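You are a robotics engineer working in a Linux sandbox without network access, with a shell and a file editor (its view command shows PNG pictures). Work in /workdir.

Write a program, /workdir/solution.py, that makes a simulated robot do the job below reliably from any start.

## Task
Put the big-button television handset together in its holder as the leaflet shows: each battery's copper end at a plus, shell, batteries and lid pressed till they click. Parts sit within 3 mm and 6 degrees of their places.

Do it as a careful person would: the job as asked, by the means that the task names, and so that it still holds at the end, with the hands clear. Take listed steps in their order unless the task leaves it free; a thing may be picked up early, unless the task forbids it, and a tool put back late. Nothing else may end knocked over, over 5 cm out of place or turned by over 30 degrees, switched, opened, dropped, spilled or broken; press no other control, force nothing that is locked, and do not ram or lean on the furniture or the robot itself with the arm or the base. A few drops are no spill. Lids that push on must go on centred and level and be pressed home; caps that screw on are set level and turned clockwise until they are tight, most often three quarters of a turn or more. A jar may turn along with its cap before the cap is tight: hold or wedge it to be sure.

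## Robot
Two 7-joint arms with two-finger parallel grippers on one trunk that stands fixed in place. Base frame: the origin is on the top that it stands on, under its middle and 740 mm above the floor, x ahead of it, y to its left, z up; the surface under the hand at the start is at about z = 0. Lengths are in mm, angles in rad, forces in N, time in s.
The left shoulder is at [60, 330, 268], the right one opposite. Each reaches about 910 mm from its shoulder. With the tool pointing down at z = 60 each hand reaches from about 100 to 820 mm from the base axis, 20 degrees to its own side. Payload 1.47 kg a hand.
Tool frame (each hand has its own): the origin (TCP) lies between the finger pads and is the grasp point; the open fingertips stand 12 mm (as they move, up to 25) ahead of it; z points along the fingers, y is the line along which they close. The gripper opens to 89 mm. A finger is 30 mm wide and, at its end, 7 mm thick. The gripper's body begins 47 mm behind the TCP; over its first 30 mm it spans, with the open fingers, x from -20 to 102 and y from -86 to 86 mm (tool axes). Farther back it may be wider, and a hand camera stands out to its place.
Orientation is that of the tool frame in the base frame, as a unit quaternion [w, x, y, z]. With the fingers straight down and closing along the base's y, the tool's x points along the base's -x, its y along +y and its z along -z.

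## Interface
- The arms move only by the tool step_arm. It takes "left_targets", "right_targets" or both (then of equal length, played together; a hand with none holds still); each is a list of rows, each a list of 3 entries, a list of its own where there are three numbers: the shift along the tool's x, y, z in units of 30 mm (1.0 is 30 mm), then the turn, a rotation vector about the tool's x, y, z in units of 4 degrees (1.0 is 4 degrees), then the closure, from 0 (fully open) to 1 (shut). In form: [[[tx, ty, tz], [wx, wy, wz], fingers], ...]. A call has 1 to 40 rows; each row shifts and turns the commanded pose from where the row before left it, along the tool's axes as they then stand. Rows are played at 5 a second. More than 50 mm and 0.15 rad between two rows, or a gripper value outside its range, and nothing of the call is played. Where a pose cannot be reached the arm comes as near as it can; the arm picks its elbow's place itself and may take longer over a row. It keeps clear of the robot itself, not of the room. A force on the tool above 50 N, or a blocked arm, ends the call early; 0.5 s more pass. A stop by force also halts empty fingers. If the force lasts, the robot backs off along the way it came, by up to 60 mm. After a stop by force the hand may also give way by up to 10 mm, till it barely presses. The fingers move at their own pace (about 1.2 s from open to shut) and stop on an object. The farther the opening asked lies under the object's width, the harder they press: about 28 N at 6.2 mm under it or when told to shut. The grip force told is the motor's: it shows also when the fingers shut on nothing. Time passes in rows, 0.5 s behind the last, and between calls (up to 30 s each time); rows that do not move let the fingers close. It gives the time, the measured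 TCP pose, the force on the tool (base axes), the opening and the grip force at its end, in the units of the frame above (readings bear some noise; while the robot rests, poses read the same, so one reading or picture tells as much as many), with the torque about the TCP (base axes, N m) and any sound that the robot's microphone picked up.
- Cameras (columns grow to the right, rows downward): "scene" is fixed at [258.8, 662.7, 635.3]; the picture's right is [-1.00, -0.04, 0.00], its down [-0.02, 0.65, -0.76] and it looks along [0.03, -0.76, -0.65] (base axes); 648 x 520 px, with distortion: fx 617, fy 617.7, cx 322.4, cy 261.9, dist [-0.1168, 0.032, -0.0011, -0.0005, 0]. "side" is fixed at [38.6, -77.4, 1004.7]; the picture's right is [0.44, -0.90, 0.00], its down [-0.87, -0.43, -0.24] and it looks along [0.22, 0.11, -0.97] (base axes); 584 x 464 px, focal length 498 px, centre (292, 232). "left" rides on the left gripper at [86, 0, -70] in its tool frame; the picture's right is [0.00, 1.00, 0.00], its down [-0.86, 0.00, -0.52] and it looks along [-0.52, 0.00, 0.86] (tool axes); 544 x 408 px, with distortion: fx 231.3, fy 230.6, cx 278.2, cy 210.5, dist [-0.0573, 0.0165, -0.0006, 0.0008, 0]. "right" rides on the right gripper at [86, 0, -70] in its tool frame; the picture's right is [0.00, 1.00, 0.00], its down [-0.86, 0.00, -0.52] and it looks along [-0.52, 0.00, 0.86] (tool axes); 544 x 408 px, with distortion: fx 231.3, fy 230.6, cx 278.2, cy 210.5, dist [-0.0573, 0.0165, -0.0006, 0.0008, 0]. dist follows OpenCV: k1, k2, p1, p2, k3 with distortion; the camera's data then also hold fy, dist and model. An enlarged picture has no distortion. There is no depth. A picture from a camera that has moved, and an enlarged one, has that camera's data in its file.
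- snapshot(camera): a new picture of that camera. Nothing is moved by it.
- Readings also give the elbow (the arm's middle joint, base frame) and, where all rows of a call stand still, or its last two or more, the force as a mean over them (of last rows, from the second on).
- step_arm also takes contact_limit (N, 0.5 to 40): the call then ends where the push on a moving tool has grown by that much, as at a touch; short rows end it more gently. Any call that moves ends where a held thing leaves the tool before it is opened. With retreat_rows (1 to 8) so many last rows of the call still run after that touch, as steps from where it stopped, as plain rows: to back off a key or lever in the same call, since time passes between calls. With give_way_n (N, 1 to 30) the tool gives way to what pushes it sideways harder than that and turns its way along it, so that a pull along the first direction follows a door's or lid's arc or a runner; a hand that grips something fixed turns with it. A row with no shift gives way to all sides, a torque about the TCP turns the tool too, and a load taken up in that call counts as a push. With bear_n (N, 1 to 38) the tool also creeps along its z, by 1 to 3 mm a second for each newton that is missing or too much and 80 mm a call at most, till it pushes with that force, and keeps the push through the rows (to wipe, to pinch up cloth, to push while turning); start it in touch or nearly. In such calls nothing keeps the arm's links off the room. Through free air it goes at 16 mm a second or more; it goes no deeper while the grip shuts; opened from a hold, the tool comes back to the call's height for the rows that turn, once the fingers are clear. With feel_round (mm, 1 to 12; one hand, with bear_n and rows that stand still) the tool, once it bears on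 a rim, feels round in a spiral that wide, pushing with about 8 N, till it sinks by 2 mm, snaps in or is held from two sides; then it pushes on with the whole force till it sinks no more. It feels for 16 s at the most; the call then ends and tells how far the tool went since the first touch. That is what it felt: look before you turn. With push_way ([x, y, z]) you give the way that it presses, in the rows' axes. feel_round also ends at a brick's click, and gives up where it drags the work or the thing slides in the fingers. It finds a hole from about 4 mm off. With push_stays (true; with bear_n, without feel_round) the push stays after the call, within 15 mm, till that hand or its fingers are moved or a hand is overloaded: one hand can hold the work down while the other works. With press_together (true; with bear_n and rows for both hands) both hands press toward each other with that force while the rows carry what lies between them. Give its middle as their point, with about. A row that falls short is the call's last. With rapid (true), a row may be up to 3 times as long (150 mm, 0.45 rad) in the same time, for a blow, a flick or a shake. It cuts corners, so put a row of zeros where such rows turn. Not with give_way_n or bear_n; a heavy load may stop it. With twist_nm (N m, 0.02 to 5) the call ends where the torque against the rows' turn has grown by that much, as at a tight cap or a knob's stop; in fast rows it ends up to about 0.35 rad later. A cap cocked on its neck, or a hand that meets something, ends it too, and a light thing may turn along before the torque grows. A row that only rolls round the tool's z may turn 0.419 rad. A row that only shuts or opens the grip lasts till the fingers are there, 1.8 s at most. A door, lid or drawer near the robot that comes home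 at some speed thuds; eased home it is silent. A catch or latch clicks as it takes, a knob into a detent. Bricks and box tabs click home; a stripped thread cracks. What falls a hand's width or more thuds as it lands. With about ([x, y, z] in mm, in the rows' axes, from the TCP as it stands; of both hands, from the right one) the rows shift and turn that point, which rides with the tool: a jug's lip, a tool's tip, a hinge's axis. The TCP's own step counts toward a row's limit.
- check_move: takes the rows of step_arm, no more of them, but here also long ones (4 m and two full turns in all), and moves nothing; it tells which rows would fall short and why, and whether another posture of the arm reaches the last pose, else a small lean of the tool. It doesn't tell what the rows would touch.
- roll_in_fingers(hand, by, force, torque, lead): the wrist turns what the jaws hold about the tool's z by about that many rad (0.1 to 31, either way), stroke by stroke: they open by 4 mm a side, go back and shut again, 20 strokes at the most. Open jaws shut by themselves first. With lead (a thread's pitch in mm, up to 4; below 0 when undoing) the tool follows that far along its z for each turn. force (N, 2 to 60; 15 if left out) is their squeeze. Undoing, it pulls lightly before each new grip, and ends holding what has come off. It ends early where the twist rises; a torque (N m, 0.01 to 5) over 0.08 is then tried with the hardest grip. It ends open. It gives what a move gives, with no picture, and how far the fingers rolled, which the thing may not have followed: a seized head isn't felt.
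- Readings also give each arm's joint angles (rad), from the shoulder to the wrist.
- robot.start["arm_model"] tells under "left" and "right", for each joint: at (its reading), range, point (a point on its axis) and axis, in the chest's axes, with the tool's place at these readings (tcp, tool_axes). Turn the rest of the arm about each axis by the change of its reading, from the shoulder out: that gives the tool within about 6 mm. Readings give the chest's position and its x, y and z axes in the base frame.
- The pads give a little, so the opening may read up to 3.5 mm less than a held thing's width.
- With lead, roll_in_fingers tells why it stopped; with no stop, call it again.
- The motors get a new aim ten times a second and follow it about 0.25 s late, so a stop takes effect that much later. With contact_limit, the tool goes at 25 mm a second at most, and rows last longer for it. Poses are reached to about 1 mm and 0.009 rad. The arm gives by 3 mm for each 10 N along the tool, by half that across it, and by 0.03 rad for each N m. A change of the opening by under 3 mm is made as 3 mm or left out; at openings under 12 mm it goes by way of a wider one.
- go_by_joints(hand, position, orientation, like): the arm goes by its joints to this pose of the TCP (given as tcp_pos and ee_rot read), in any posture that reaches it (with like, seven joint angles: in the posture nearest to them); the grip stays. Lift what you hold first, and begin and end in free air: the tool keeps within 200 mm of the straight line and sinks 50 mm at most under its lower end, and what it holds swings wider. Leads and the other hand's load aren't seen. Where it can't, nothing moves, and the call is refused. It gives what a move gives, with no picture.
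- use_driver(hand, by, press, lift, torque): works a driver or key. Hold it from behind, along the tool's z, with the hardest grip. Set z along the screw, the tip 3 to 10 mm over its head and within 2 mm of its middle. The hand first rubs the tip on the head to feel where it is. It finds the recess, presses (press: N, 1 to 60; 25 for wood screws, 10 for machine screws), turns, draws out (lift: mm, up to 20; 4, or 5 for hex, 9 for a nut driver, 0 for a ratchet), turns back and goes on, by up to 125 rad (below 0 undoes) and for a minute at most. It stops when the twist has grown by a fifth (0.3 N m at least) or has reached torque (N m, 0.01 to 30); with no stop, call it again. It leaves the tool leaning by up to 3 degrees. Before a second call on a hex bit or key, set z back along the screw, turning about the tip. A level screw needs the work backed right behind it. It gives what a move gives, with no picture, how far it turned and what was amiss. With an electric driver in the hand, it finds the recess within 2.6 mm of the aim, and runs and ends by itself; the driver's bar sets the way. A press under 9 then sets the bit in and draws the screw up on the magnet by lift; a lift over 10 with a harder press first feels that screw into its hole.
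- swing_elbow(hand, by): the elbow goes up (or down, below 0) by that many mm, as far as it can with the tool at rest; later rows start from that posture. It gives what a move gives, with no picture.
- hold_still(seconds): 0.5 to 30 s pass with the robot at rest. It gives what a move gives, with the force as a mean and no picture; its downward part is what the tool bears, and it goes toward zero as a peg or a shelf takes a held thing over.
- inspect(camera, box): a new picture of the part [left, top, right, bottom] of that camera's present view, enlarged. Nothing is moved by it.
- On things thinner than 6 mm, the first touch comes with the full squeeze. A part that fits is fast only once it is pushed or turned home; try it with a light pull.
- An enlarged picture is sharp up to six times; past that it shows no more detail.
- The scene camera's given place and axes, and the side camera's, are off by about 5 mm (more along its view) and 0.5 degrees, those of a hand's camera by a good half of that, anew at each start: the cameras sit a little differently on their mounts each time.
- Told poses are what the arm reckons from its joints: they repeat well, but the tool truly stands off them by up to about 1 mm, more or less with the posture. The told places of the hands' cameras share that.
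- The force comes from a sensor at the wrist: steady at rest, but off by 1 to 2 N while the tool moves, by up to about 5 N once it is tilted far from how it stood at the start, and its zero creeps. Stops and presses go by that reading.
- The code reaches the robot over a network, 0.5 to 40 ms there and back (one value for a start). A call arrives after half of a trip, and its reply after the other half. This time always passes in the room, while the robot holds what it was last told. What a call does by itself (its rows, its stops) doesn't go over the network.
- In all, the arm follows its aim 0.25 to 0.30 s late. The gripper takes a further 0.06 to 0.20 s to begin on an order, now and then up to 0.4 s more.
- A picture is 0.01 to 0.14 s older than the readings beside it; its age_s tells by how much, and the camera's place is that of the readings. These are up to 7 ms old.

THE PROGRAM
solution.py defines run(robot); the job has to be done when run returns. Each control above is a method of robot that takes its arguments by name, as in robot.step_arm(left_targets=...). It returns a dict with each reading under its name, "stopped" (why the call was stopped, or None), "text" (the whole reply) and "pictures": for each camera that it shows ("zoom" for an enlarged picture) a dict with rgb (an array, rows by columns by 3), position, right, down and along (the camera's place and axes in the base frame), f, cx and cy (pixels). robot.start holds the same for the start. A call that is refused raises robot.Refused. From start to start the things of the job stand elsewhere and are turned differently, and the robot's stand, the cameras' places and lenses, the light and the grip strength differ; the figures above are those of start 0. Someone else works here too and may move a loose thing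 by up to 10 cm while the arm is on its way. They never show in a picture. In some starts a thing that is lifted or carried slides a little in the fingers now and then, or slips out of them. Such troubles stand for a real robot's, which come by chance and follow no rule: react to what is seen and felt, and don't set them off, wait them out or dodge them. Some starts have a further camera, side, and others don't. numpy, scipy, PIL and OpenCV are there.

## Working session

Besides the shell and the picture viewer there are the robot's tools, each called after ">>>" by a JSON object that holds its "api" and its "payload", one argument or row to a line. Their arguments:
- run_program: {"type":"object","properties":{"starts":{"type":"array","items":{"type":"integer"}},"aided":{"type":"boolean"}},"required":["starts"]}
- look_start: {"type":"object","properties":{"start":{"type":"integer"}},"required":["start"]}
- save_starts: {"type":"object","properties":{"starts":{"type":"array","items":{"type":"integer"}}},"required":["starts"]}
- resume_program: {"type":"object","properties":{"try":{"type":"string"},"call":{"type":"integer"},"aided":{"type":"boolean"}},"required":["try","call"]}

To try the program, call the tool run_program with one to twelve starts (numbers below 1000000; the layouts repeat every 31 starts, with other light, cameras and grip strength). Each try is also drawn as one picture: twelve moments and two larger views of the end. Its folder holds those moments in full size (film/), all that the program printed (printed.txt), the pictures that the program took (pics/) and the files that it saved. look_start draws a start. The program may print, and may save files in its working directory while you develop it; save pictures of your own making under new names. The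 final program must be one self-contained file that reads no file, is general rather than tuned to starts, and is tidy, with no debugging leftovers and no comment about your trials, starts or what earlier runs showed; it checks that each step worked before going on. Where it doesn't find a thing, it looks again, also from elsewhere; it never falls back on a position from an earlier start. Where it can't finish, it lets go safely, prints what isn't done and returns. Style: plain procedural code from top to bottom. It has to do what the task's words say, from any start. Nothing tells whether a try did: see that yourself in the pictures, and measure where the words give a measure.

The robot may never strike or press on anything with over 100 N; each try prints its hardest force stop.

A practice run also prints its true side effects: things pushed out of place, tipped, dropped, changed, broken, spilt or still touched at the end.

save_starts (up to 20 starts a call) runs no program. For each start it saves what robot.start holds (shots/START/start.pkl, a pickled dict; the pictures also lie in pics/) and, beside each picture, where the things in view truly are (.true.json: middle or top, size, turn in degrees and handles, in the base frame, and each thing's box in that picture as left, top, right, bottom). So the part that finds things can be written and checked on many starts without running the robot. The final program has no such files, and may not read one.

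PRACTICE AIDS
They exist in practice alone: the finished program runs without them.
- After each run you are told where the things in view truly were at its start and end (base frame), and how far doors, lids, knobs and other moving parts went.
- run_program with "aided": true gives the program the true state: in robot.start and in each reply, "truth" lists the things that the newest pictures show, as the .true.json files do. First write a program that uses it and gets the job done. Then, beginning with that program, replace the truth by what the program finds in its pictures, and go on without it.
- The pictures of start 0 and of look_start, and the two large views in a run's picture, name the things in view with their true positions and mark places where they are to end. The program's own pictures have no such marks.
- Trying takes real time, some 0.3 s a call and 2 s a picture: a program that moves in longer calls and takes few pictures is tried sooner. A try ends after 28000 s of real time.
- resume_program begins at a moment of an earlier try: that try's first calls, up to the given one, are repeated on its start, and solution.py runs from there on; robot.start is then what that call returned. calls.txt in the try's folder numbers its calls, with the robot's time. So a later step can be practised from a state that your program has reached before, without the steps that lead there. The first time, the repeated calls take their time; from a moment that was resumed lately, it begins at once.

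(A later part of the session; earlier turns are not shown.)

```bash
cd /workdir; cat src/g_work*
```

```text
# ---------------------------------------------------------------- taking parts

# A way of taking a part is the hand, its turn against the part and its slant: how far it leans, is set off along the
# fingers' width and is turned off the square. A part that is taken at a slant is set down and taken anew.
SLANTS = sorted((60 * any(slant) + np.dot(np.abs(slant), (1.3, 1, 1)), slant)
                for slant in product((0, 22, -22, 35, -35), (0, 11, -11), (0, 12, -12, 25, -25)))


def grip(part, turn, lean=0, aside=0, skew=0):
    """The hand's pose in the frame of a part that it takes."""
    dip = min(part.patch[turn % 180 // 90] / 2, 15) * np.tan(np.radians(abs(lean)))
    fingertips = hand_pose((part.handle, 0, part.tips + max(dip - 1.9, 0)), turn + skew, lean)
    return fingertips @ pose((aside, 0, -tip_length(part.widths[turn % 180])))


def surroundings(part):
    """The models and frames of the things that stand about a part."""
    things = [(other.model + SLAB * (other.model is BOARD), other.place) for other in job.parts
              if other.name != part.name and other.place is not None]
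    if part.model is BATTERY and 12.5 < part.place[2, 3] < 14 and not part.trail:
        things.append((PEGS, part.place))
    return things + [(BENCH + POSTS, job.bench)]


def covered(points, things):
    """The share of the points that lie in or under one of the things."""
    return np.any([hidden(apply(inv(frame), points), apply(inv(frame), (0, 0, 1e5)), model)
                   for model, frame in things], 0).mean()


def crowding(part, frame, width, spare):
    """How badly other things stand in the way of fingers that come down on a part, open to its width and to spare."""
    shares = []
    for margin in (0, 4):
        edge = (width + spare) / 2 + margin
        fingers = [(x, side * y, tip_length(width) - back) for x in np.linspace(-16 - margin, 16 + margin, 9)
                   for side in (-1, 1) for y, back in ((width / 2 + 1, 0), (edge, 0), (edge + 7, 0), (edge + 12, 10))]
        shares.append(covered(apply(frame, fingers), surroundings(part)))
    return 150 * (shares[0] > 0) + 400 * shares[0] + 200 * shares[1]


def best_way(part):
    """The best way of taking a part and, where it fits several ways round, the best seat."""
    seats = [part.seat @ pose(yaw=turn) for turn in range(0, 360, part.symmetry)]
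    if part.model is LID:
        seats = [min(seats, key=lambda seat: norm(turn_of(inv(part.base.place @ seat) @ part.place)))]
    best, least = None, np.inf
    for (awkwardness, slant), axis, half in product(SLANTS, part.widths, part.faces):
        if awkwardness - 40 > least or (slant[2] and not (part.button or (part.model is BATTERY and axis))):
            continue
        start = part.place @ grip(part, axis + half, *slant)
        failures = [(20, 60)[way[2] == slant] for way in part.failed if way[1] % 180 == axis]
        hindrance = (awkwardness + crowding(part, start, part.widths[axis], part.play) + 0.6 * part.widths[axis]
                     + sum(failures) + 100 * blind(raised(start, 35), part.place[:3, 3]))
        for hand, seat in product(job.mount, seats):
            way, end = (hand, axis + half, slant), part.base.place @ seat @ grip(part, axis + half)
            cost = (hindrance + effort(hand, start) + strain(hand, end) + 60 * (hand != job.hand)
                    + 0.08 * abs(winding(hand, start) - winding(hand, end))
                    + 80 * part.failed.count(way) + 1000 * (way in part.barred) - 40 * (way == part.way))
            if cost < least:
                best, least = (way, seat), cost
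    return best


def plan(part):
    """Settles the way of taking a part. One that lies far back shows that the leaflet ends short of it."""
    x, y, _ = apply(inv(job.bench), part.place[:3, 3])
    if y > 160:
        job.leaflet_end = np.clip(x + 25, job.leaflet_end, -175)
    for _ in range(40):
        part.way, part.seat = best_way(part)
        hand, part.turn, part.slant = part.way
        part.grip, part.width = grip(part, part.turn, *part.slant), part.widths[part.turn % 180]
        use(hand)
        straighten(hand)
        job.closure[hand] = 1 - (part.width + 20) / 89
        if in_reach(hand, raised(part.place @ part.grip, 35), CROSSING, part.place @ part.grip):
            return
        part.barred.append(part.way)


def hover(frame, opening):
    """Takes the empty hand to where its camera shows what lies under that pose."""
    job.closure[job.hand] = 1 - opening / 89
    return go(job.hand, raised(frame, 35), CROSSING)


def locate(part):
    """Takes a close look at a loose part and tells whether it is still there."""
    frame, share = match(close_ups(part, part.place), part, part.place, (-4, 0, 4), 7)
    if share > 0.45:
        part.place = frame
    else:
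        part.failed.append(part.way)
        lose(part, [part.place])
    return part.place is not None


def holding(part):
    """Whether the fingers, told to shut, stand at the part's width."""
    set_opening(job.hand, 0)
    return abs(job.now[job.hand + "_opening"] - part.width) < 3


def grasp(part):
    """Comes down on a part with open fingers and shuts them; tells whether they hold it."""
    hand, goal = job.hand, part.place @ part.grip
    deeper = 2 if part.trail else 0
    job.closure[hand] = 1 - (part.width + part.play) / 89
    creep(hand, backed(goal, -deeper), backed(goal, 14))
    if above(hand, backed(goal, -deeper)) > part.shallow + 2 * deeper:
        return False
    squared = part.place @ pose(yaw=part.slant[2])
    part.held = inv(goal) @ squared
    part.held[[0, 2], 3] = (inv(tool(hand)) @ squared)[[0, 2], 3]
    job.load = part
    return holding(part)


def let_go(part):
    if job.closure[job.hand] == 1:
        set_opening(job.hand, max(job.now[job.hand + "_opening"], part.width) + 8)
    part.held = job.load = None
    lift(job.hand, 30)


def pick_up(part):
    """Takes a part that has been found; tells whether that worked."""
    plan(part)
    if not (part.button or part.trail) and hover(part.base.place @ part.seat @ grip(part, part.turn), 60):
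        measure_base(part)
    if hover(raised(part.place, 20 * bool(part.trail)) @ part.grip, part.width + 20):
        if not (part.trail or (locate(part) and best_way(part)[0] == part.way)):
            return False
        if grasp(part):
            return True
        let_go(part)
        lose(part, [part.place])
    part.failed.append(part.way)
    return False


def room_for(part):
    """Points just above the ground, in a part's frame, that cover it and the room for the fingers round it."""
    return list(product(*[np.linspace(-1, 1, 9) * (size / 2 + 30) for size in part.patch], [1 - part.foot]))


def free_spot(part):
    """A place on the bare table where the part is easy to set down and to take."""
    things, room, options = surroundings(part), room_for(part), []
    for x, y in product(np.arange(-200, 80 - part.patch[0] / 2, 20), range(-190, 31, 20)):
        spot = pose(apply(job.bench, (x, y, part.foot)), yaw_of(part.place))
        cost = 2000 * covered(apply(spot, room), things) + 0.05 * norm((spot - part.place)[:2, 3])
        for turn in range(0, 360, 45 if part.tipping else 360):
            frame, again = spot @ pose(yaw=turn, pitch=part.tipping), spot @ pose(yaw=turn) @ grip(part, part.turn)
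            options.append((cost + effort(job.hand, frame @ part.grip) + strain(job.hand, again), frame))
    return min(options, key=lambda option: option[0])[1]


def set_down(part):
    """Sets the held part down on the bare table; if it has been lost, notes where."""
    hand, place = job.hand, free_spot(part)
    goal, drawn_out = place @ inv(part.held), not off_holder(tool(hand) @ part.held)
    if holding(part):
        go(hand, raised(goal, 15), CROSSING)
    if holding(part):
        creep(hand, raised(goal, -5))
        part.place, part.trail = pose((*(tool(hand) - goal)[:2, 3], 0)) @ place, []
    else:
        lose(part, [frame @ part.held for frame in (*job.way, tool(hand)) if norm((frame - tool(hand))[:3, 3]) < 75])
    part.way = None
    part.failed.clear()
    part.barred.clear()
    let_go(part)
    if drawn_out and part.place is not None:
        settle_shell()


def turn_over(part):
    """Takes a tumbled button by the sides of its flange and sets it down a good way nearer to upright."""
    stem, side = part.place[:3, 2], int(abs(part.place[2, 1]) < abs(part.place[2, 0]))
    across = np.cross(stem, (0, 0, 1))
    if len(part.model[0].corners) == 4:
        across = np.copysign(1, across @ part.place[:3, side]) * part.place[:3, side]
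    flange = pose(apply(part.place, (0, 0, 6.6)), np.degrees(np.arctan2(-across[0], across[1])))
    stand_in = copy(part)
    vars(stand_in).update(place=flange, widths={0: part.patch[side]}, handle=-4, tips=-4, foot=10, shallow=0, play=10,
                          faces=(0,), tipping=50)
    if pick_up(stand_in):
        set_down(stand_in)
    lose(part, stand_in.trail or [stand_in.place])


# ---------------------------------------------------------------- putting parts in

def sits_well(part):
    """Looks at the held part and tells whether it still sits in the fingers as it was taken."""
    frame = tool(job.hand) @ part.held
    pictures, freedom = close_ups(part, frame), (*np.roll((2, 0.4), part.turn % 180 // 90), 0.1, 0.2, 0.2, 0.2)
    seen, share = fit(pictures, part.model, frame, freedom, 2)
    slid = max(fit(pictures, part.model, raised(frame, -by), freedom, 2)[1] for by in (3, 6, 9, 12))
    return share > max(slid - 0.17, 0.2) and norm(seen[:3, 3] - frame[:3, 3]) < 1.8


def measure_base(part):
    """Brings the place of what the part goes into up to date, if the camera shows enough of it."""
    base = part.base
    pictures = close_ups(part, base.place @ part.seat, 120)
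    for picture in pictures:
        picture.in_front += [(other.model, other.place) for other in job.parts if other.seated and other.base is base]
        if part.held is not None:
            picture.in_front.append((part.model, tool(job.hand) @ part.held))
    model = shell_model() if base is job.shell else base.model
    near, far = [fit(pictures, model, start, (1.5, 1.5, 0.03, 0.02, 0.02, 0.4), 2)
                 for start in (base.place, search(pictures[0], model, [base.place], 4)[0])]
    frame, share = far if far[1] > near[1] + 0.1 else near
    if share > 0.4:
        base.place = frame


def in_seat(part, frame):
    """Whether a part at that frame lies in its seat, or near enough to it to be pressed home."""
    error, slack = inv(part.base.place @ part.seat) @ frame, 1.8 if part.press else 1
    return norm(error[:3, 3]) < 2.8 * slack and abs(wrap(yaw_of(error), part.symmetry)) < 4.5 and error[2, 2] > 0.985


def seen_seated(part):
    """The frame at which the camera, from where it is, shows a part in its seat, or None."""
    seat = part.base.place @ part.seat
    pictures, freedom = close_ups(part, seat), (2, 2, 0.3, 0.3, 0.3, 3)
    frame, share = fit(pictures, part.model, seat, freedom, 2.5)
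    if part.model is BIG or part.model is ROUND:
        # Only its square stem shows how a round button is turned.
        frame, _ = search(pictures[0], part.model[2:3], [frame @ pose(yaw=turn) for turn in range(-44, 46, 2)], 0.5)
        frame, share = fit(pictures, part.model, frame, freedom, 2.5)
    return frame if share >= (0.4 if part.press else 0.6) and in_seat(part, frame) else None


def shows_seated(part):
    """Tells whether a part that has been let go shows in its seat; if not, it counts as lost."""
    part.place = seen_seated(part)
    if part.place is None:
        lose(part, [*part.trail, part.base.place @ part.seat])
    return part.place is not None


def lower_in(part):
    """Lowers the held part into its seat, feeling for it if need be; tells whether it got there."""
    if part.button:
        measure_base(part)
    hand, home = job.hand, part.base.place @ part.seat @ inv(part.held)
    goal = raised(home, part.release)
    # A button that catches is tried at spots close by, since feeling round would shake those that are already in.
    for attempt in range(7 if part.button else 1):
        aside = pose(0.6 * bool(attempt) * pose(yaw=150 * attempt)[:3, 0])
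        if attempt:
            lift(hand, 5)
        creep(hand, aside @ goal, aside @ raised(home, part.entry + 2))
        if above(hand, goal) > part.leeway:
            bear(hand, 6, 5)
        if above(hand, goal) <= part.leeway:
            break
    else:
        bear(hand, 6, 5, feel_round=3)
    if above(hand, goal) < part.leeway + 0.4:
        # The fingers need to be over the shell's rim to open, and a first lift may only take the push off.
        for _ in range(3):
            if part.button and above(hand, goal) < -0.8:
                lift(hand, -above(hand, goal))
        return True
    # A long part that has slid down in the fingers is in all the same, and would take the shell along if drawn out.
    return part.patch[0] > 100 and seen_seated(part) is not None


def put_in(part):
    """Carries the held part to its seat, lets go of it there and looks at it; if it won't go in, sets it down."""
    clicks = job.clicks
    over = raised(part.base.place @ part.seat, part.entry + 5) @ inv(part.held)
    if go(job.hand, over, CROSSING) and sits_well(part) and (lower_in(part) or job.clicks > clicks):
        let_go(part)
    else:
        set_down(part)
        if part.place is not None:
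            return
    hover(part.base.place @ part.seat @ part.grip, part.width + 24)
    shows_seated(part)


def touch(part, spots, turns=(0, 180)):
    """Sets shut fingertips down towards the handiest of these spots of a part; tells whether the hand got there."""
    hand = job.hand
    goals = [hand_pose(spot + (0, 0, 24.3), yaw_of(part.place) + turn)
             for spot, turn in product(apply(part.place, spots), turns)]
    goal = min(goals, key=lambda at: effort(hand, at) + crowding(part, at, 0, 0) + norm((at - part.place)[:2, 3]))
    set_opening(hand, 0)
    if not go(hand, raised(goal, 45), CROSSING):
        return False
    creep(hand, goal, raised(goal, 12))
    return True


def press_home(part, clicks):
    """Presses on a part with shut fingers; tells whether more than so many clicks have been heard by then."""
    if touch(part, [(0, 0, part.press - 2)]):
        for force in (12, 22, 32):
            bear(job.hand, force, 8)
            if job.clicks > clicks:
                break
        lift(job.hand, 30)
    return job.clicks > clicks


def settle_shell():
    """Presses and stirs the handset down into its holder, since a part that is drawn out of it may lift it."""
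    hand, middle = job.hand, [part for part in job.parts if part.seated and abs(part.seat[0, 3]) < 3]
    top = max([17] + [part.seat[2, 3] + solid.top for part in middle for solid in part.model])
    if touch(job.shell, [(2, 0, top - 2)]):
        for radius in (0, 1.5, 2.5, 4):
            ring = [pose(radius * pose(yaw=way)[:3, 0]) @ job.aim[hand] for way in range(0, 360, 30)]
            play(hand, ring + [job.aim[hand]], bear_n=6)
            if above(hand, job.shell.place) < top + tip_length(0) + 0.7:
                break
        lift(hand, 30)


def drag(part):
    """Draws a part that is hemmed in a little way into the clear; the back shell is drawn by its battery bay."""
    things, room = surroundings(part), apply(part.place, room_for(part))
    shift = min((pose(35 * pose(yaw=way)[:3, 0]) for way in range(0, 360, 30)),
                key=lambda shift: covered(apply(shift, room), things))
    spots = list(product(np.linspace(-0.5, 0.5, 5) * part.patch[0], np.linspace(-0.3, 0.3, 3) * part.patch[1], [0]))
    if touch(part, [(-49.5, 0, 10)]) if part is job.back else touch(part, spots, range(0, 360, 15)):
        start = job.aim[job.hand]
        play(job.hand, [start] * 5 + line(start, shift @ start, 3), bear_n=4, give_way_n=8)
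        lift(job.hand, 30)
    part.failed.append(part.failed[-1])
    lose(part, [part.place, shift @ part.place])
```

```bash
cd /workdir; cat src/a_head.py src/bb_models.py src/f_look.py src/h_main.py
```

```text
import re
from contextlib import suppress
from copy import copy
from itertools import product
from types import SimpleNamespace

import cv2
import numpy as np
from numpy.linalg import inv, norm
from scipy.optimize import least_squares
from scipy.spatial.transform import Rotation

SIDE = {"left": 1, "right": -1}
OTHER = {"left": "right", "right": "left"}
SHOULDER = {"left": np.array([60.0, 330.0]), "right": np.array([60.0, -330.0])}
CAMERA = np.array([86.0, 0.0, -70.0])
CROSSING = 78
HAND_CORNERS = np.array([(x, side * y, z) for side in (-1, 1) for x, y, z in (
    (110, 20, -55), (110, 20, -95), (20, 65, -47), (-20, 65, -47), (-64, 18, -78), (-45, 45, -200), (45, 45, -200))])
job = SimpleNamespace()


class Unfinished(Exception):
    """The job cannot go on."""


# ---------------------------------------------------------------- what the things look like
# A model is a list of convex prisms. A prism's tint is the change of colour on crossing its edge inwards.

DARK, LIGHT = (-0.58, -0.58, -0.58), (0.58, 0.58, 0.58)
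WOOD, GREY, TEAL, GREEN = (1, 0, -1), (-1, 0, 1), (-1, 0.6, 0.4), (-1, 1, 0)


def prism(corners, top, height=0.0, tint=(0, 0, 0), axes=np.eye(4)):
    return SimpleNamespace(corners=np.array(corners, float), top=top, bottom=top - height, tint=tint, axes=axes)


def oblong(length, width, x=0.0, y=0.0, radius=0.0):
    corners = []
    for quarter, (i, j) in enumerate([(1, 1), (-1, 1), (-1, -1), (1, -1)]):
        for angle in np.pi / 2 * (quarter + np.linspace(0, 1, 6 if radius else 1)):
            corners.append((x + i * (length / 2 - radius) + radius * np.cos(angle),
                            y + j * (width / 2 - radius) + radius * np.sin(angle)))
    return corners


def disc(diameter, x=0.0, y=0.0):
    return [(x + diameter / 2 * np.cos(a), y + diameter / 2 * np.sin(a)) for a in np.arange(28) * np.pi / 14]


def button(cap, flange, stem):
    return [prism(cap, 6, 4.9), prism(flange, 7.25, 1.25), prism(stem, 15.05, 7.8), prism(disc(5.35), 15.5, tint=DARK)]


SQUARE = button(oblong(12, 12), oblong(16, 16), oblong(8, 8))
ROCKER = button(oblong(26, 11), oblong(30, 15), oblong(14, 8))
ROUND = button(disc(14), disc(18), oblong(8, 8))
BIG = button(disc(24), disc(28), oblong(12, 12))
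BOARD = [prism(oblong(184, 48), 1.6, tint=GREEN), prism(oblong(20, 16, -2), 10.6, 9),
         prism(disc(5, 86, -13), 1.6), prism(disc(5, -86), 1.6),
         *[prism(disc(3.3, 75.4, 5.9 * k), 1.6, tint=LIGHT) for k in range(-3, 4)]]
BACK = [prism(oblong(196, 56, radius=7), 20, 20), prism(oblong(50, 30, 40), 20, tint=LIGHT),
        prism(oblong(47, 39, -49.5), 20)]
BATTERY = [prism(disc(10.1), 11.5, 33.2, TEAL, pose(pitch=90)), prism(disc(10.1), 21.7, 10.2, WOOD, pose(pitch=90))]
LID = [prism(oblong(54.7, 44.7), 3, 2.6)]
HOLES = [prism(outline, 16.7, tint=WOOD) for outline in (
    disc(25, 2), oblong(27, 12, 40, 12.5), oblong(27, 12, 40, -12.5), disc(15, 73, 11),
    *[oblong(13, 13, x, y) for x in (-58, -30) for y in (-12.5, 12.5)])]
RIM = [prism(oblong(190, 3, 0, y), 23, 6) for y in (-26.5, 26.5)] + [
    prism(oblong(3, 50, x), 23, 6) for x in (-96.5, 96.5)]
POSTS = [prism(disc(size, x, y), top, height) for x, y in ((86, -13), (-86, 0))
         for size, top, height in ((8, 27, 10), (4, 32, 5))]
SLAB = [prism(oblong(184, 48), 1.6, 1.6)]
PEGS = [prism(oblong(5, 4, x, y), 0, 5) for x in (-13, 13) for y in (-8, 8)]
MAST = [prism(disc(92), 50, 50), prism(oblong(190, 56, -22), 200, 150)]
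BENCH = [prism(oblong(3000, 3000), 0, 50), prism(oblong(222, 82), 17, 17),
         *[prism(oblong(222, 16, 0, y), 23, 6) for y in (-33, 33)],
         *[prism(oblong(16, 82, x), 23, 6) for x in (-103, 103)]]


def thing(name, model, colour, patch, seat=(0, 0, 0), **more):
    """A part of the handset.

    colour, patch: the hue and saturation (None is grey) and the size that it shows from above
    base, seat: the part that it goes into, and where
    button: whether it is one of the buttons, which may tumble and are too small to hide their base
    foot, rest: its height on the bare table, and where it is laid out
    handle, tips, shallow: where along it and how high on it the fingertips go, and how much higher they may stay
    widths, play: what the fingers close on, by the hand's turn against it, and how much wider they come down
    faces, tipping: which ways round the hand may stand, and how far it tips the part as it sets it down
    entry, release: how far above its seat it begins to go in, and is let go
    leeway: how much higher than that it may be let go
    press: the height of its top, if it has to be pressed till it clicks
    spots: where to look at it closely
    place, held: its frame on the bench and in the hand, while these are known
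    trail: the frames near which it may have fallen, and may lie anyhow
    way, failed, barred: the way of taking it that is planned, those that did not work and those out of reach"""
    plain = dict(base=None, button=False, symmetry=360, foot=0.0, rest=0.0, handle=0, shallow=2.2, play=14,
                 faces=(0, 180), tipping=0, entry=6, release=-0.5, leeway=3, press=None, spots=[(0, 0)], place=None,
                 held=None, trail=[], way=None, failed=[], barred=[], seated=False)
    return SimpleNamespace(name=name, model=model, colour=colour, patch=np.array(patch), seat=pose(seat),
                           **{**plain, **more})


def handset_parts(shell):
    """The parts in the order of the leaflet's steps."""
    key = dict(base=shell, button=True, tips=9.5, shallow=3.3, release=3.2, leeway=0.7)
    stem = dict(key, symmetry=90, widths={0: 8, 90: 8})
    rocker = dict(key, symmetry=180, widths={0: 8, 90: 14})
    back = thing("back shell", BACK, None, (196, 56), (0, 0, 23), base=shell, widths={0: 56}, tips=7, entry=13,
                 press=20, spots=[(-55, 0), (50, 0)])
    cell = dict(base=back, foot=5.25, rest=5.25, widths={0: 10.5, 90: 44}, play=7, tips=-3, shallow=1.6, entry=11,
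                release=9.5, leeway=1.5, press=5.25)
    return [
        thing("big button", BIG, (265, 0.55), (28, 28), (2, 0, 11), **dict(stem, widths={0: 12, 90: 12})),
        thing("first rocker", ROCKER, None, (30, 15), (40, 12.5, 11), **rocker),
        thing("second rocker", ROCKER, None, (30, 15), (40, -12.5, 11), **rocker),
        thing("round button", ROUND, (1, 0.7), (18, 18), (73, 11, 11), **stem),
        thing("orange button", SQUARE, (23, 0.83), (16, 16), (-30, 12.5, 11), **stem),
        thing("green button", SQUARE, (127, 0.45), (16, 16), (-30, -12.5, 11), **stem),
        thing("yellow button", SQUARE, (47, 0.88), (16, 16), (-58, 12.5, 11), **stem),
        thing("blue button", SQUARE, (222, 0.65), (16, 16), (-58, -12.5, 11), **stem),
        thing("circuit board", BOARD, (140, 0.42), (184, 48), (0, 0, 27), base=shell, rest=12, handle=-2,
              widths={0: 16, 90: 20}, tips=3.2, spots=[(-60, 0), (60, 0)]),
        back,
        thing("first battery", BATTERY, (178, 0.42), (33, 10), (-49.5, -7.2, 14.25), **cell),
        thing("second battery", BATTERY, (178, 0.42), (33, 10), (-49.5, 7.2, 14.25), **cell),
        thing("battery lid", LID, None, (55, 45), (-49.5, 0, 20), base=back, symmetry=180, foot=3.7, rest=17.8,
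              widths={0: 45, 90: 55}, tips=-1, shallow=1.6, release=0, leeway=2.6, press=3.4)]


def level(frame):
    return pose((*frame[:2, 3], 0), yaw_of(frame))


def search_views():
    """Views in which to look for the holder: those of the start, then new ones from high up."""
    yield from [job.first_views[name] for name in ("scene", "right", "left", "side") if name in job.first_views]
    for way in (-45, 0, 45):
        for hand in SIDE:
            yaw = way * SIDE[hand]
            go(hand, hand_pose((*(SHOULDER[hand] + 380 * pose(yaw=yaw)[:2, 0]), 330), yaw), 330)
            yield snapshot(hand)
            yield snapshot("scene")


def shell_in(view):
    """The front shell's frame as the view shows it, or None."""
    for patch in patches(view, job.shell)[:3]:
        frame, share = identify(view, job.shell, patch)
        if share > 0.5:
            return frame
    return None


def find_holder():
    for view in search_views():
        frame = shell_in(view)
        if frame is not None:
            job.bench = level(frame)
            return
    raise Unfinished("the front shell was not found")


def close_ups(part, frame, span=0):
    """Enlarged pictures of a part that is taken to be at that frame."""
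    span = max(span, min(part.patch[0] + 40, 110))
    return [enlarge(hand_view(job.hand), apply(frame, (*spot, height_of(part))), span) for spot in part.spots]


def shell_model():
    """What there is to see of the front shell."""
    return [hole for hole, part in zip(HOLES, job.parts) if not part.seated] + RIM + POSTS


def calibrate(hand):
    """Finds how the hand's camera really sits, and the shell's true place, from views of the shell."""
    job.mount[hand] = (np.eye(4), 1.0)
    model, middle = shell_model(), pose((0, 0, 17))
    out = job.bench[:2, 3] - SHOULDER[hand]
    shots = []
    for wound, distance, sight in ((40, 260, (-0.3, 0, 1)), (100, 170, (-0.6, 0.35, 1)), (200, 170, (-0.5, -0.3, 1)),
                                   (150, 220, (-0.2, 0.3, 1))):
        yaw = np.degrees(np.arctan2(out[1], out[0])) + SIDE[hand] * wound
        views = [viewpoint(apply(job.bench, (0, 0, 17)), distance, yaw + turn, 0, sight)
                 for turn in (0, 15, -15, 30, -30, 45, -45)]
        go(hand, min(views, key=lambda frame: max(strain(hand, frame), 10)), 100)
        if not shots and len(job.mount) == 1:
            seen = shell_in(snapshot(hand))
            job.bench = job.bench if seen is None else level(seen)
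        pictures = close_ups(job.shell, job.bench)
        frame, _ = search(pictures[0], model, [lying(pictures[0], job.shell, job.bench, z) for z in (-7, 0, 7)], 8)
        for _ in range(2):
            frame, share = fit(pictures, model, frame, (5, 5, 5, 1, 1, 2), 2.5)
        if share > 0.55:
            shots.append((pictures, frame))
    if len(shots) < 2:
        del job.mount[hand]
        return

    def misfit(x):
        errors = [x / (3, 3, 4, 0.4, 0.4, 0.4, 0.5, 50, 50, 0.7, 50)]
        for pictures, frame in shots:
            seen = inv(pictures[0].pose) @ frame @ middle
            seen[2, 3] *= 1 + x[6] / 100
            error = inv(job.bench @ pose(x[7:10], x[10]) @ middle) @ pictures[0].pose @ twist(
                x[:3], np.radians(x[3:6])) @ seen
            errors += [error[:3, 3] / 0.2, np.degrees(turn_of(error)) / (0.2, 0.2, 0.06)]
        return np.concatenate(errors)

    job.bench = level(job.bench)
    x = least_squares(misfit, np.zeros(11)).x
    job.mount[hand] = (twist(x[:3], np.radians(x[3:6])), 1 + x[6] / 100)
    job.shell.place = job.bench = job.bench @ pose(x[7:10], x[10])


def use(hand):
    """Makes this the working hand."""
    if hand != job.hand:
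        park(OTHER[hand])
        job.hand = hand


def calibrate_hands():
    """Calibrates the camera of each hand that reaches the holder, the nearer one last."""
    for hand in sorted(SIDE, key=lambda hand: -norm(job.bench[:2, 3] - SHOULDER[hand])):
        if min(strain(hand, job.bench @ hand_pose((0, 0, 100), yaw)) for yaw in range(0, 360, 90)) < 10:
            use(hand)
            calibrate(hand)
    if not job.mount:
        raise Unfinished("no hand's camera shows the front shell")
    if job.hand not in job.mount:
        use(*job.mount)


def off_holder(frame):
    return (abs(apply(inv(job.bench), frame[:3, 3])[:2]) > (111, 41)).any()


def is_new(part, frame):
    """Whether what shows at that frame is not another part, whose place is known."""
    return all(norm(frame[:3, 3] - other.place[:3, 3]) > 7 for other in job.parts
               if other.place is not None and (other.model is part.model or not other.seated))


def pick_out(view, part, guesses):
    """The frame at which the view shows a missing part, at a patch or near one of the guesses, or None."""
    spots = [patch for patch in patches(view, part) if is_new(part, patch) and (part.trail or off_holder(patch))]
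    best, most = None, 0.58
    for spot, slack in [*product(spots[:4], [0]), *product(guesses, [6])]:
        frame, share = identify(view, part, spot, slack)
        if share > most and is_new(part, frame) and (part.patch[0] > 100 or has_colour(view, part, frame)):
            best, most = frame, share
        if most > 0.72:
            break
    return best


def blind(frame, point):
    """Whether the robot's mast hides the point from the camera of a hand at that pose."""
    return hidden(np.array([point]), apply(frame, CAMERA), MAST)[0]


def look_down(point, distance, heading):
    """Has the working hand look down on the point, along the heading if that is easy; tells whether it can."""
    def cost(frame):
        return effort(job.hand, frame) + 10 * abs(np.sin(np.radians(yaw_of(frame) - heading)))

    job.closure[job.hand] = 0.0
    views = [viewpoint(point, distance, heading + turn, lean) for turn in range(0, 360, 30) for lean in (15, 0, -15)]
    for view in sorted(views, key=cost):
        if strain(job.hand, view) < 100 and not blind(view, point) and in_reach(job.hand, view, 100):
            return go(job.hand, view, 100)
    return False


def survey(part):
    """Makes sure, from close by, of a part that has been found astray; forgets its trail if it lies as if set down."""
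    frame, part.place = part.place, None
    if look_down(apply(frame, (0, 0, height_of(part))), 140 + 0.45 * part.patch[0], yaw_of(frame) + 90):
        frame, share = identify(hand_view(job.hand), part, frame)
        if share > (0.55 if part.button else 0.7) and is_new(part, frame):
            part.place = frame
            if frame[2, 2] > 0.9999 and min(abs(frame[2, 3] - z) for z in (part.rest, part.foot)) < 0.5:
                part.trail = []


def look_for(part):
    """Looks where a part may have fallen, then over the table from one place after another, till it shows."""
    across = yaw_of(job.bench) + 90
    looks = [(apply(job.bench, (*spot, 0)), 340, across, []) for spot in (
        (0, -120), (0, 60), (-190, -20), (190, -60), (-170, -170), (60, -220), (-200, 130), (0, 0))]
    if part.trail:
        middle = np.mean([frame[:3, 3] for frame in part.trail], 0)
        guesses = [] if part.button else part.trail
        looks = [(middle, 220 + 0.4 * part.patch[0], heading, guesses) for heading in (across, across + 90)] + looks
    for hand, (point, distance, heading, guesses) in product(sorted(job.mount, key=job.hand.__ne__), looks):
        use(hand)
        if not look_down(point, distance, heading):
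            continue
        view = snapshot(hand)
        for other in job.parts:
            if other.place is None:
                other.place = pick_out(view, other, guesses if other is part else [])
        if part.place is not None and part.trail:
            survey(part)
        if part.place is not None:
            return
    if part.trail:
        raise Unfinished(f"the {part.name} was not found")
    lose(part, [job.bench])
    look_for(part)


def lose(part, frames):
    """Notes that a part may have fallen near those frames."""
    part.place, part.trail = None, []
    for frame in frames:
        spot = raised(level(frame), part.foot + (40 if job.back.seated else 15))
        if all(norm(spot[:3, 3] - other[:3, 3]) > 12 for other in part.trail):
            part.trail.append(spot)


# ---------------------------------------------------------------- the job

def begin(robot):
    job.robot, job.now = robot, dict(robot.start)
    job.mount, job.closure, job.bench, job.hand, job.clicks = {}, {"left": 0.0, "right": 0.0}, None, None, 0
    job.leaflet_end, job.load = -300, None
    job.aim = {hand: tool(hand) for hand in SIDE}
    job.shell = thing("front shell", HOLES, None, (196, 56), spots=[(-45, 0), (45, 0)])
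    job.parts = handset_parts(job.shell)
    job.back = job.parts[9]
    job.first_views = {name: prepared(picture, name) for name, picture in robot.start["pictures"].items()}
    for hand in SIDE:
        job.first_views[hand].on_tool = inv(tool(hand)) @ job.first_views[hand].pose


def assemble(part):
    """Takes a part and puts it in; one that lies askew or is hard to get at is first set down in the clear."""
    clicks, presses = job.clicks, 0
    for _ in range(16):
        if part.place is None:
            look_for(part)
        if in_seat(part, part.place) and presses < 2:
            if part.press is None or press_home(part, clicks):
                part.place = part.base.place @ part.seat if part.press else part.place
                part.trail, part.seated = [], True
                return
            presses += 1
            lose(part, [part.place])
        elif len(part.failed) % 4 == 3 and off_holder(part.place):
            drag(part)
        elif part.button and part.place[2, 2] < 0.6:
            turn_over(part)
        elif pick_up(part):
            presses = 0
            if part.trail or any(part.slant):
                set_down(part)
            else:
                put_in(part)
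    raise Unfinished(f"the {part.name} would not go in")


def check_buttons(buttons):
    """Looks the buttons over, since putting in one may have nudged another, and sees to any that is out of place."""
    for heading in (90, 0, 45):
        if buttons and look_down(apply(job.bench, (0, 0, 25)), 190, yaw_of(job.bench) + heading):
            buttons = [part for part in buttons if not shows_seated(part)]
    for part in buttons:
        part.seated = False
        assemble(part)


def plus_ahead(picture, seat):
    """How much brighter the cross stroke of a plus shows at a battery seat's +x end than at the other, -1 to 1."""
    strokes = [[[(end * x, y + along, -5.25) for along in np.linspace(-2.5, 2.5, 6)]
                for x, y in product(np.linspace(13, 17, 9), range(-2, 3))] for end in (1, -1)]
    ahead, behind = sample(picture.smooth, project(picture, apply(seat, strokes))).mean(3).min(2).max(1)
    return (ahead - behind) / (ahead + behind)


def read_marks(batteries):
    """Turns each battery's seat so that the copper end comes to lie at the plus that is printed in the bay."""
    bay = apply(job.back.place, (-49.5, 0, 9))
    for heading in (90, 0, 45):
        if look_down(bay, 150, yaw_of(job.bench) + heading):
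            measure_base(batteries[0])
            picture = enlarge(hand_view(job.hand), bay, 80)
            readings = [plus_ahead(picture, job.back.place @ part.seat) for part in batteries]
            if min(readings) < -0.12 and max(readings) > 0.12:
                for part, reading in zip(batteries, readings):
                    part.seat = part.seat @ pose(yaw=180 * (reading < 0))
                return
    raise Unfinished("the plus marks could not be read")


def withdraw():
    """Sets down what is held and takes the hand clear."""
    if job.load:
        set_down(job.load)
    if job.hand:
        park(job.hand)


def run(robot):
    begin(robot)
    *buttons, board, back, first_battery, second_battery, lid = job.parts
    try:
        find_holder()
        calibrate_hands()
        for part in buttons:
            assemble(part)
        check_buttons(buttons)
        assemble(board)
        assemble(back)
        read_marks([first_battery, second_battery])
        assemble(first_battery)
        assemble(second_battery)
        assemble(lid)
        print("The handset is put together.")
    except (Unfinished, robot.Refused) as trouble:
        print(f"Stopped: {trouble}. Not fitted:", ", ".join(part.name for part in job.parts if not part.seated))
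    withdraw()
```

```bash
cd /workdir; cat src/b_motion.py src/d_fit.py
```

```text
# ---------------------------------------------------------------- poses

def pose(position=(0, 0, 0), yaw=0.0, pitch=0.0):
    """A 4 x 4 pose; the angles are in degrees."""
    out = np.eye(4)
    out[:3, :3] = Rotation.from_euler("ZY", [yaw, pitch], degrees=True).as_matrix()
    out[:3, 3] = position
    return out


def twist(shift=(0, 0, 0), turn=(0, 0, 0)):
    """A 4 x 4 pose from a shift and a rotation vector."""
    out = pose(shift)
    out[:3, :3] = Rotation.from_rotvec(turn).as_matrix()
    return out


def turn_of(frame):
    return Rotation.from_matrix(frame[:3, :3]).as_rotvec()


def yaw_of(frame):
    """The heading of a frame, from its y axis, which pitching leaves alone."""
    return np.degrees(np.arctan2(-frame[0, 1], frame[1, 1]))


def apply(frame, points):
    return np.asarray(points, float) @ frame[:3, :3].T + frame[:3, 3]


def raised(frame, by):
    return pose((0, 0, by)) @ frame


def backed(frame, by):
    """A hand pose drawn back along the fingers."""
    return frame @ pose((0, 0, -by))


def wrap(degrees, period=360):
    return (degrees + period / 2) % period - period / 2


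def hand_pose(position, yaw, lean=0.0):
    """Fingers down, the camera looking towards yaw; a lean of 31 has it look straight down."""
    return pose(position, yaw, 180 + lean)


# ---------------------------------------------------------------- moving

def call(name, **arguments):
    reply = getattr(job.robot, name)(**arguments)
    job.now.update(reply)
    job.clicks += any(sound in str(reply.get("heard")) for sound in ("snap", "click"))
    return reply


def tool(hand):
    w, x, y, z = job.now[hand + "_ee_rot"]
    return twist(job.now[hand + "_tcp_pos"], Rotation.from_quat([x, y, z, w]).as_rotvec())


def rows_through(hand, frames):
    rows = []
    for here, there in zip([job.aim[hand], *frames], frames):
        step = inv(here) @ there
        rows.append([(step[:3, 3] / 30).tolist(), (np.degrees(turn_of(step)) / 4).tolist(), job.closure[hand]])
    return rows


def winding(hand, frame):
    """How far the wrist is wound from the end of its range, in degrees."""
    out = frame[:2, 3] - SHOULDER[hand]
    return (SIDE[hand] * (yaw_of(frame) - np.degrees(np.arctan2(out[1], out[0]))) + 25) % 360 - 25


def line(start, goal, step, about=0.0):
    """The poses after start on the straight line to goal; it turns the way round that is nearer to about."""
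    turn = about + wrap(yaw_of(goal) - yaw_of(start) - about)
    lean = turn_of(inv(pose(yaw=turn) @ start) @ goal)
    shift = goal[:3, 3] - start[:3, 3]
    count = int(max(norm(shift) / step, (abs(np.radians(turn)) + norm(lean)) / 0.14)) + 1
    frames = []
    for part in np.arange(1, count + 1) / count:
        frames.append(pose(yaw=part * turn) @ start @ twist(turn=part * lean))
        frames[-1][:3, 3] = start[:3, 3] + part * shift
    return frames


def path(hand, goals):
    """The poses from where the hand is by way of the goals, turning as the wrist's range allows."""
    frames = [job.aim[hand]]
    wound = np.degrees(job.now[hand + "_joint angles"][6]) + 160
    for goal in goals:
        step = 24 if job.closure[hand] == 1 else 48
        frames += line(frames[-1], goal, step, SIDE[hand] * (winding(hand, goal) - wound))
        wound = winding(hand, goal)
    return frames[1:]


def play(hand, frames, **options):
    """Plays the poses and keeps track of the arm's aim, which the tool follows only to a millimetre."""
    rows = rows_through(hand, frames)
    for first in range(0, len(rows), 40):
        reply = call("step_arm", **{hand + "_targets": rows[first:first + 40]}, **options)
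        if reply["stopped"]:
            break
    error = inv(frames[-1]) @ tool(hand)
    trust = 1 if reply["stopped"] or norm(error[:3, 3]) > 1.6 else 0.35
    job.aim[hand] = frames[-1] @ twist(trust * error[:3, 3], trust * turn_of(error))
    return reply


def intrusion(frame):
    """How deep a hand at that pose is in the room that the table, leaflet, router and wall may take up."""
    if job.bench is None:
        return 0
    x, y, z = apply(inv(job.bench) @ frame, HAND_CORNERS).T
    leaflet = np.min([y - 140 - 0.68 * z, x - job.leaflet_end + 10, 260 - x], 0)
    router = np.min([y - 125, x - 245, 180 - z], 0)
    return max(leaflet.max(), router.max(), y.max() - 310, 30 - z.min(), 0)


def strain(hand, frame):
    """How unwelcome a hand pose is: 0 is easy, and above 100 it is hardly to be had."""
    wrist, corners = apply(frame, (0, 0, -245)), apply(frame, HAND_CORNERS)
    reach = norm(wrist[:2] - SHOULDER[hand])
    stretch = np.hypot(reach - 76, wrist[2] - 268) + 76
    cramped = max(260 + 0.35 * max(frame[2, 3] - 30, 0) - reach, 0)
    if job.bench is not None and apply(inv(job.bench), (*SHOULDER[hand], 0))[1] > 45:
        cramped *= 3  # the elbow of a folded arm swings out, and this shoulder stands near the wall
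    depths = [intrusion(frame), 200 - reach, 185 - norm(wrist[:2] - SHOULDER[OTHER[hand]]),
              *[62 - norm(corners[:, :2] - column, axis=1).min() for column in ((20, 0), *SHOULDER.values())]]
    return cramped + max(stretch - 620, 0) + 0.3 * max(abs(winding(hand, frame) - 140) - 110, 0) + 4 * max(depths)


def effort(hand, frame):
    """The strain of a pose, plus a little for the turn that leads there."""
    return strain(hand, frame) + 0.05 * abs(winding(hand, frame) - winding(hand, tool(hand)))


def twisted(hand):
    """Whether the arm's first and third joints have turned far against each other."""
    return abs(job.now[hand + "_joint angles"][2]) > 1.5


def change_posture(hand, goal, like):
    """Lifts the hand into free air, then takes it by the joints to the goal, in the posture nearest to like."""
    lift(hand, max(170 - tool(hand)[2, 3], 0))
    x, y, z, w = Rotation.from_matrix(goal[:3, :3]).as_quat().tolist()
    with suppress(job.robot.Refused):
        call("go_by_joints", hand=hand, position=[*goal[:2, 3].tolist(), max(float(goal[2, 3]), 170)],
             orientation=[w, x, y, z], like=like)
        job.aim[hand] = tool(hand)


def straighten(hand):
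    """Brings the elbow over the line from the shoulder to the wrist, away from the wall and the joints' limits."""
    if twisted(hand):
        joints = job.now[hand + "_joint angles"]
        change_posture(hand, tool(hand), [joints[0] + joints[2], 0, 0, joints[3], 0, joints[5], joints[6]])
    out = apply(tool(hand), (0, 0, -245))[:2] - SHOULDER[hand]
    if abs(np.linalg.det([out / norm(out), job.now[hand + "_elbow"][:2] - SHOULDER[hand]])) > 45:
        call("swing_elbow", hand=hand, by=300)


def route(hand, goal, height):
    """The way of least strain to the goal, crossing with the TCP at that height or more."""
    here = job.aim[hand]
    start, end = raised(here, max(height - here[2, 3], 0)), raised(goal, max(height - goal[2, 3], 0))
    spots = [start[:3, 3], end[:3, 3]]
    if job.bench is not None:
        spots.append(apply(job.bench, (0, -40, max(start[2, 3], end[2, 3]))))
    paths = []
    for turning in [[], *[[pose(spot - frame[:3, 3]) @ frame for frame in (start, end)] for spot in spots]]:
        goals = [start, *turning, end, goal]
        paths.append(path(hand, [b for a, b in zip([here] + goals, goals) if not np.allclose(a, b)]) + [goal])
    return min(paths, key=lambda frames: max(strain(hand, frame) for frame in frames) + 0.3 * len(frames))


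def in_reach(hand, goal, height, *further):
    """Whether the arm can take its route to the goal and go on to further poses, clear of the robot's body."""
    frames = route(hand, goal, height)
    frames = frames[::len(frames) // 12 + 1]
    reply = job.robot.check_move(**{hand + "_targets": rows_through(hand, [*frames, goal, *further])})
    last_short = re.search(r"(\d+) \(row", reply["text"])
    return last_short is None or int(last_short[1]) <= len(frames)


def go(hand, goal, height=0.0):
    """Takes the hand to the goal, feeling its way where it passes close to things; tells whether it got there."""
    if intrusion(goal) > 45:
        return False
    for _ in range(2):
        straighten(hand)
        job.way = route(hand, goal, height)
        care = {"contact_limit": 10} if max(map(intrusion, job.way)) > 8 else {}
        if play(hand, job.way, **care)["stopped"]:
            return False
        if not twisted(hand):
            break
    return norm(tool(hand)[:3, 3] - goal[:3, 3]) < 4


def slide(hand, goal):
    """A short, straight move."""
    play(hand, line(job.aim[hand], goal, 12) + [goal])


def lift(hand, by):
    slide(hand, raised(job.aim[hand], by))


def creep(hand, goal, by_way_of=None):
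    """Moves gently towards the goal, up to the first touch."""
    frames = [job.aim[hand]] + ([] if by_way_of is None else line(job.aim[hand], by_way_of, 5))
    play(hand, frames[1:] + line(frames[-1], goal, 2) + [goal], contact_limit=4)


def above(hand, frame):
    return tool(hand)[2, 3] - frame[2, 3]


def bear(hand, force, rows, **options):
    """Pushes along the fingers with that force."""
    play(hand, [job.aim[hand]] * rows, bear_n=force, **options)


def set_opening(hand, opening):
    job.closure[hand] = float(np.clip(1 - opening / 89, 0, 1))
    play(hand, [job.aim[hand]])


def viewpoint(point, distance, yaw, lean=0.0, sight=(-0.3, 0, 0.954)):
    """The hand pose that shows the point along that line of sight, given in the tool's axes."""
    frame = hand_pose((0, 0, 0), yaw, lean)
    frame[:3, 3] = point - apply(frame, CAMERA + distance * np.array(sight) / norm(sight))
    return frame


def park(hand):
    """Takes a hand up and out of the other's way."""
    spots = [hand_pose((*(SHOULDER[hand] + 370 * pose(yaw=way)[:2, 0]), 300), way + 30 * SIDE[hand])
             for way in range(-75, 76, 15)]
    work = apply(job.bench, (0, -40, 0))[:2]
    spot = min(spots, key=lambda frame: strain(hand, frame) - min(norm(frame[:2, 3] - work), 600))
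    if norm(tool(hand)[:3, 3] - spot[:3, 3]) > 20:
        go(hand, spot, 200)
    if norm(tool(hand)[:3, 3] - spot[:3, 3]) > 100:
        change_posture(hand, spot, job.robot.start[hand + "_joint angles"])

# ---------------------------------------------------------------- fitting models to pictures

def hidden(points, eye, model):
    """Which points a prism of the model hides from the eye; all in the model's frame."""
    out = np.zeros(len(points), bool)
    for solid in model:
        if solid.top > solid.bottom:
            start, end = apply(inv(solid.axes), points), apply(inv(solid.axes), eye)
            sides = np.roll(solid.corners, -1, 0) - solid.corners
            sides = sides[:, ::-1] * (1, -1) / norm(sides, axis=1)[:, None]
            faces = np.vstack([np.c_[sides, np.zeros(len(sides))], (0, 0, 1), (0, 0, -1)])
            limits = np.r_[(sides * solid.corners).sum(1), solid.top, -solid.bottom] - 0.15
            slope = (end - start) @ faces.T + 1e-9
            crossing = (limits - start @ faces.T) / slope
            out |= np.where(slope < 0, crossing, 0).max(1) < np.where(slope > 0, crossing, 1).min(1)
    return out


def prism_edges(solid, eye):
    """Rows of point, outward normal across the line of sight and tint along the edges of a prism."""
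    eye = apply(inv(solid.axes), eye)
    low, high = [np.c_[solid.corners, np.full(len(solid.corners), z)] for z in (solid.bottom, solid.top)]
    starts, ends = high, np.roll(high, -1, 0)
    if solid.top > solid.bottom:
        facing = np.cross(ends - high, eye - high)[:, 2] < 0
        upright = (facing != np.roll(facing, 1)) | (len(high) == 4)
        starts, ends = np.vstack([starts, low, low[upright]]), np.vstack([ends, np.roll(low, -1, 0), high[upright]])
    lengths = norm(ends - starts, axis=1)
    counts = np.ceil(np.minimum(lengths / 1.4, 2.2 * np.sqrt(lengths))).astype(int)
    parts = np.concatenate([(np.arange(count) + 1) / (count + 1) for count in counts])
    along = np.repeat(ends - starts, counts, 0)
    points = np.repeat(starts, counts, 0) + parts[:, None] * along
    normals = np.cross(points - eye, along)
    outward = np.where((normals * (points - (low + high).mean(0) / 2)).sum(1) < 0, -1, 1)
    normals *= (outward / norm(normals, axis=1))[:, None]
    return np.c_[apply(solid.axes, points), normals @ solid.axes[:3, :3].T, np.tile(solid.tint, (len(points), 1))]


def visible_edges(picture, model, frame):
    eye = apply(inv(frame), picture.pose[:3, 3])
    edges = np.vstack([prism_edges(solid, eye) for solid in model])
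    pixels = project(picture, apply(frame, edges[:, :3]))
    edges = edges[((pixels > 5) & (pixels < np.array(picture.rgb.shape[1::-1]) - 6)).all(1)]
    for other, place in [(model, frame), *picture.in_front]:
        points = apply(inv(place) @ frame, edges[:, :3])
        edges = edges[~hidden(points, apply(inv(place), picture.pose[:3, 3]), other)]
    return edges[:, :3], edges[:, 3:6], edges[:, 6:]


def sample(image, pixels):
    flat = pixels.reshape(len(pixels), -1, 2).astype(np.float32)
    return cv2.remap(image, flat, None, cv2.INTER_LINEAR, borderMode=cv2.BORDER_REPLICATE).reshape(
        *pixels.shape[:-1], 3)


def contrast(change, tints):
    """The strength of edges from the change of colour across them (edge, trial, colour)."""
    tinted = np.maximum((change * tints[:, None]).sum(2), 0)
    return np.where(tints.any(1)[:, None], tinted, norm(change, axis=2))


def pixel_size(picture, frame):
    return norm(frame[:3, 3] - picture.pose[:3, 3]) / picture.focal[0]


def search(picture, model, frames, span):
    """Of the frames, each shifted level by up to span mm, the one whose edges show best; gives it and its score."""
    ticks = np.linspace(-span, span, 17)
    shifts = np.stack(np.meshgrid(ticks, ticks, [0]), -1).reshape(-1, 3)
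    blur = max(span / 14 / pixel_size(picture, frames[0]), 1)
    image = cv2.GaussianBlur(picture.rgb.astype(np.float32), (0, 0), blur)
    best, most = frames[0], 0
    for frame in frames:
        points, normals, tints = visible_edges(picture, model, frame)
        if len(points) > 10:
            some = slice(None, None, len(points) // 150 + 1)
            points, normals = apply(frame, points[some]), normals[some] @ frame[:3, :3].T
            across = project(picture, points + 0.1 * normals) - project(picture, points)
            across *= (blur / norm(across, axis=1))[:, None]
            pixels = project(picture, points[:, None] + shifts)
            change = sample(image, pixels - across[:, None]) - sample(image, pixels + across[:, None])
            strength = contrast(change, tints[some])
            scores = (strength / (strength + 10)).sum(0) / max(len(points), 70)
            if scores.max() > most:
                best, most = pose(shifts[scores.argmax()]) @ frame, scores.max()
    return best, most


def edge_offsets(picture, model, frame, reach):
    """For each edge point: how a twist of the frame moves it, and how far off the picture shows it (or nan)."""
    points, normals, tints = visible_edges(picture, model, frame)
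    if len(points) == 0:
        return np.zeros((0, 7))
    pixels = project(picture, apply(frame, points))
    across = (project(picture, apply(frame, points + 0.01 * normals)) - pixels) * 100
    scale = norm(across, axis=1)
    across /= scale[:, None]
    count = int(np.clip(reach * np.median(scale), 3, 50))
    ticks = np.arange(-count - 1, count + 2)
    strips = (pixels[:, None, None] + ticks[:, None, None] * across[:, None, None]
              + np.arange(-2, 3)[:, None] * (across[:, ::-1] * (1, -1))[:, None, None])
    colours = sample(picture.smooth, strips).mean(2)
    strength = contrast(colours[:, :-2] - colours[:, 2:], tints)
    peaks = (strength[:, 1:-1] >= np.maximum(strength[:, :-2], strength[:, 2:])) & (strength[:, 1:-1] > picture.grain)
    index = (peaks * np.sqrt(strength[:, 1:-1]) * np.exp(-(ticks[2:-2] / count) ** 2)).argmax(1)
    before, peak, after = [strength[np.arange(len(points)), index + k] for k in range(3)]
    offsets = ticks[index + 2] + (after - before) / np.maximum(2 * (2 * peak - before - after), 1e-6)
    return np.c_[normals, np.cross(points, normals), np.where(peaks.any(1), offsets / scale, np.nan)]


def fit(pictures, model, frame, freedom, reach=1.5):
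    """Moves the frame till the model's edges lie on those in the pictures; gives it and the share that do.

    freedom is how far it may be off along (mm) and about (degrees) its own axes."""
    stiffness = (np.array(freedom) * np.repeat([1, np.pi / 180], 3)) ** -2.0
    close = max(0.25, 1.2 * max(pixel_size(picture, frame) for picture in pictures))
    moved = np.zeros(6)
    for within in np.geomspace(max(reach, 2 * close), 2 * close, 6):
        edges = np.vstack([edge_offsets(picture, model, frame, within) for picture in pictures])
        seen = edges[~np.isnan(edges[:, 6])]
        if len(seen) < 20:
            return frame, 0.0
        levers, offsets, step = seen[:, :6], seen[:, 6], np.zeros(6)
        for spread in within * np.array([0.7, 0.5, 0.35, 0.35]):
            weights = (1 + ((offsets - levers @ step) / spread) ** 2) ** -2 / spread ** 2 / 4
            step = np.linalg.solve(levers.T * weights @ levers + np.diag(stiffness),
                                   levers.T * weights @ offsets - stiffness * moved)
        frame, moved = frame @ twist(step[:3], step[3:]), moved + step
    return frame, (abs(offsets - levers @ step) < close).sum() / max(len(edges), 70)
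```

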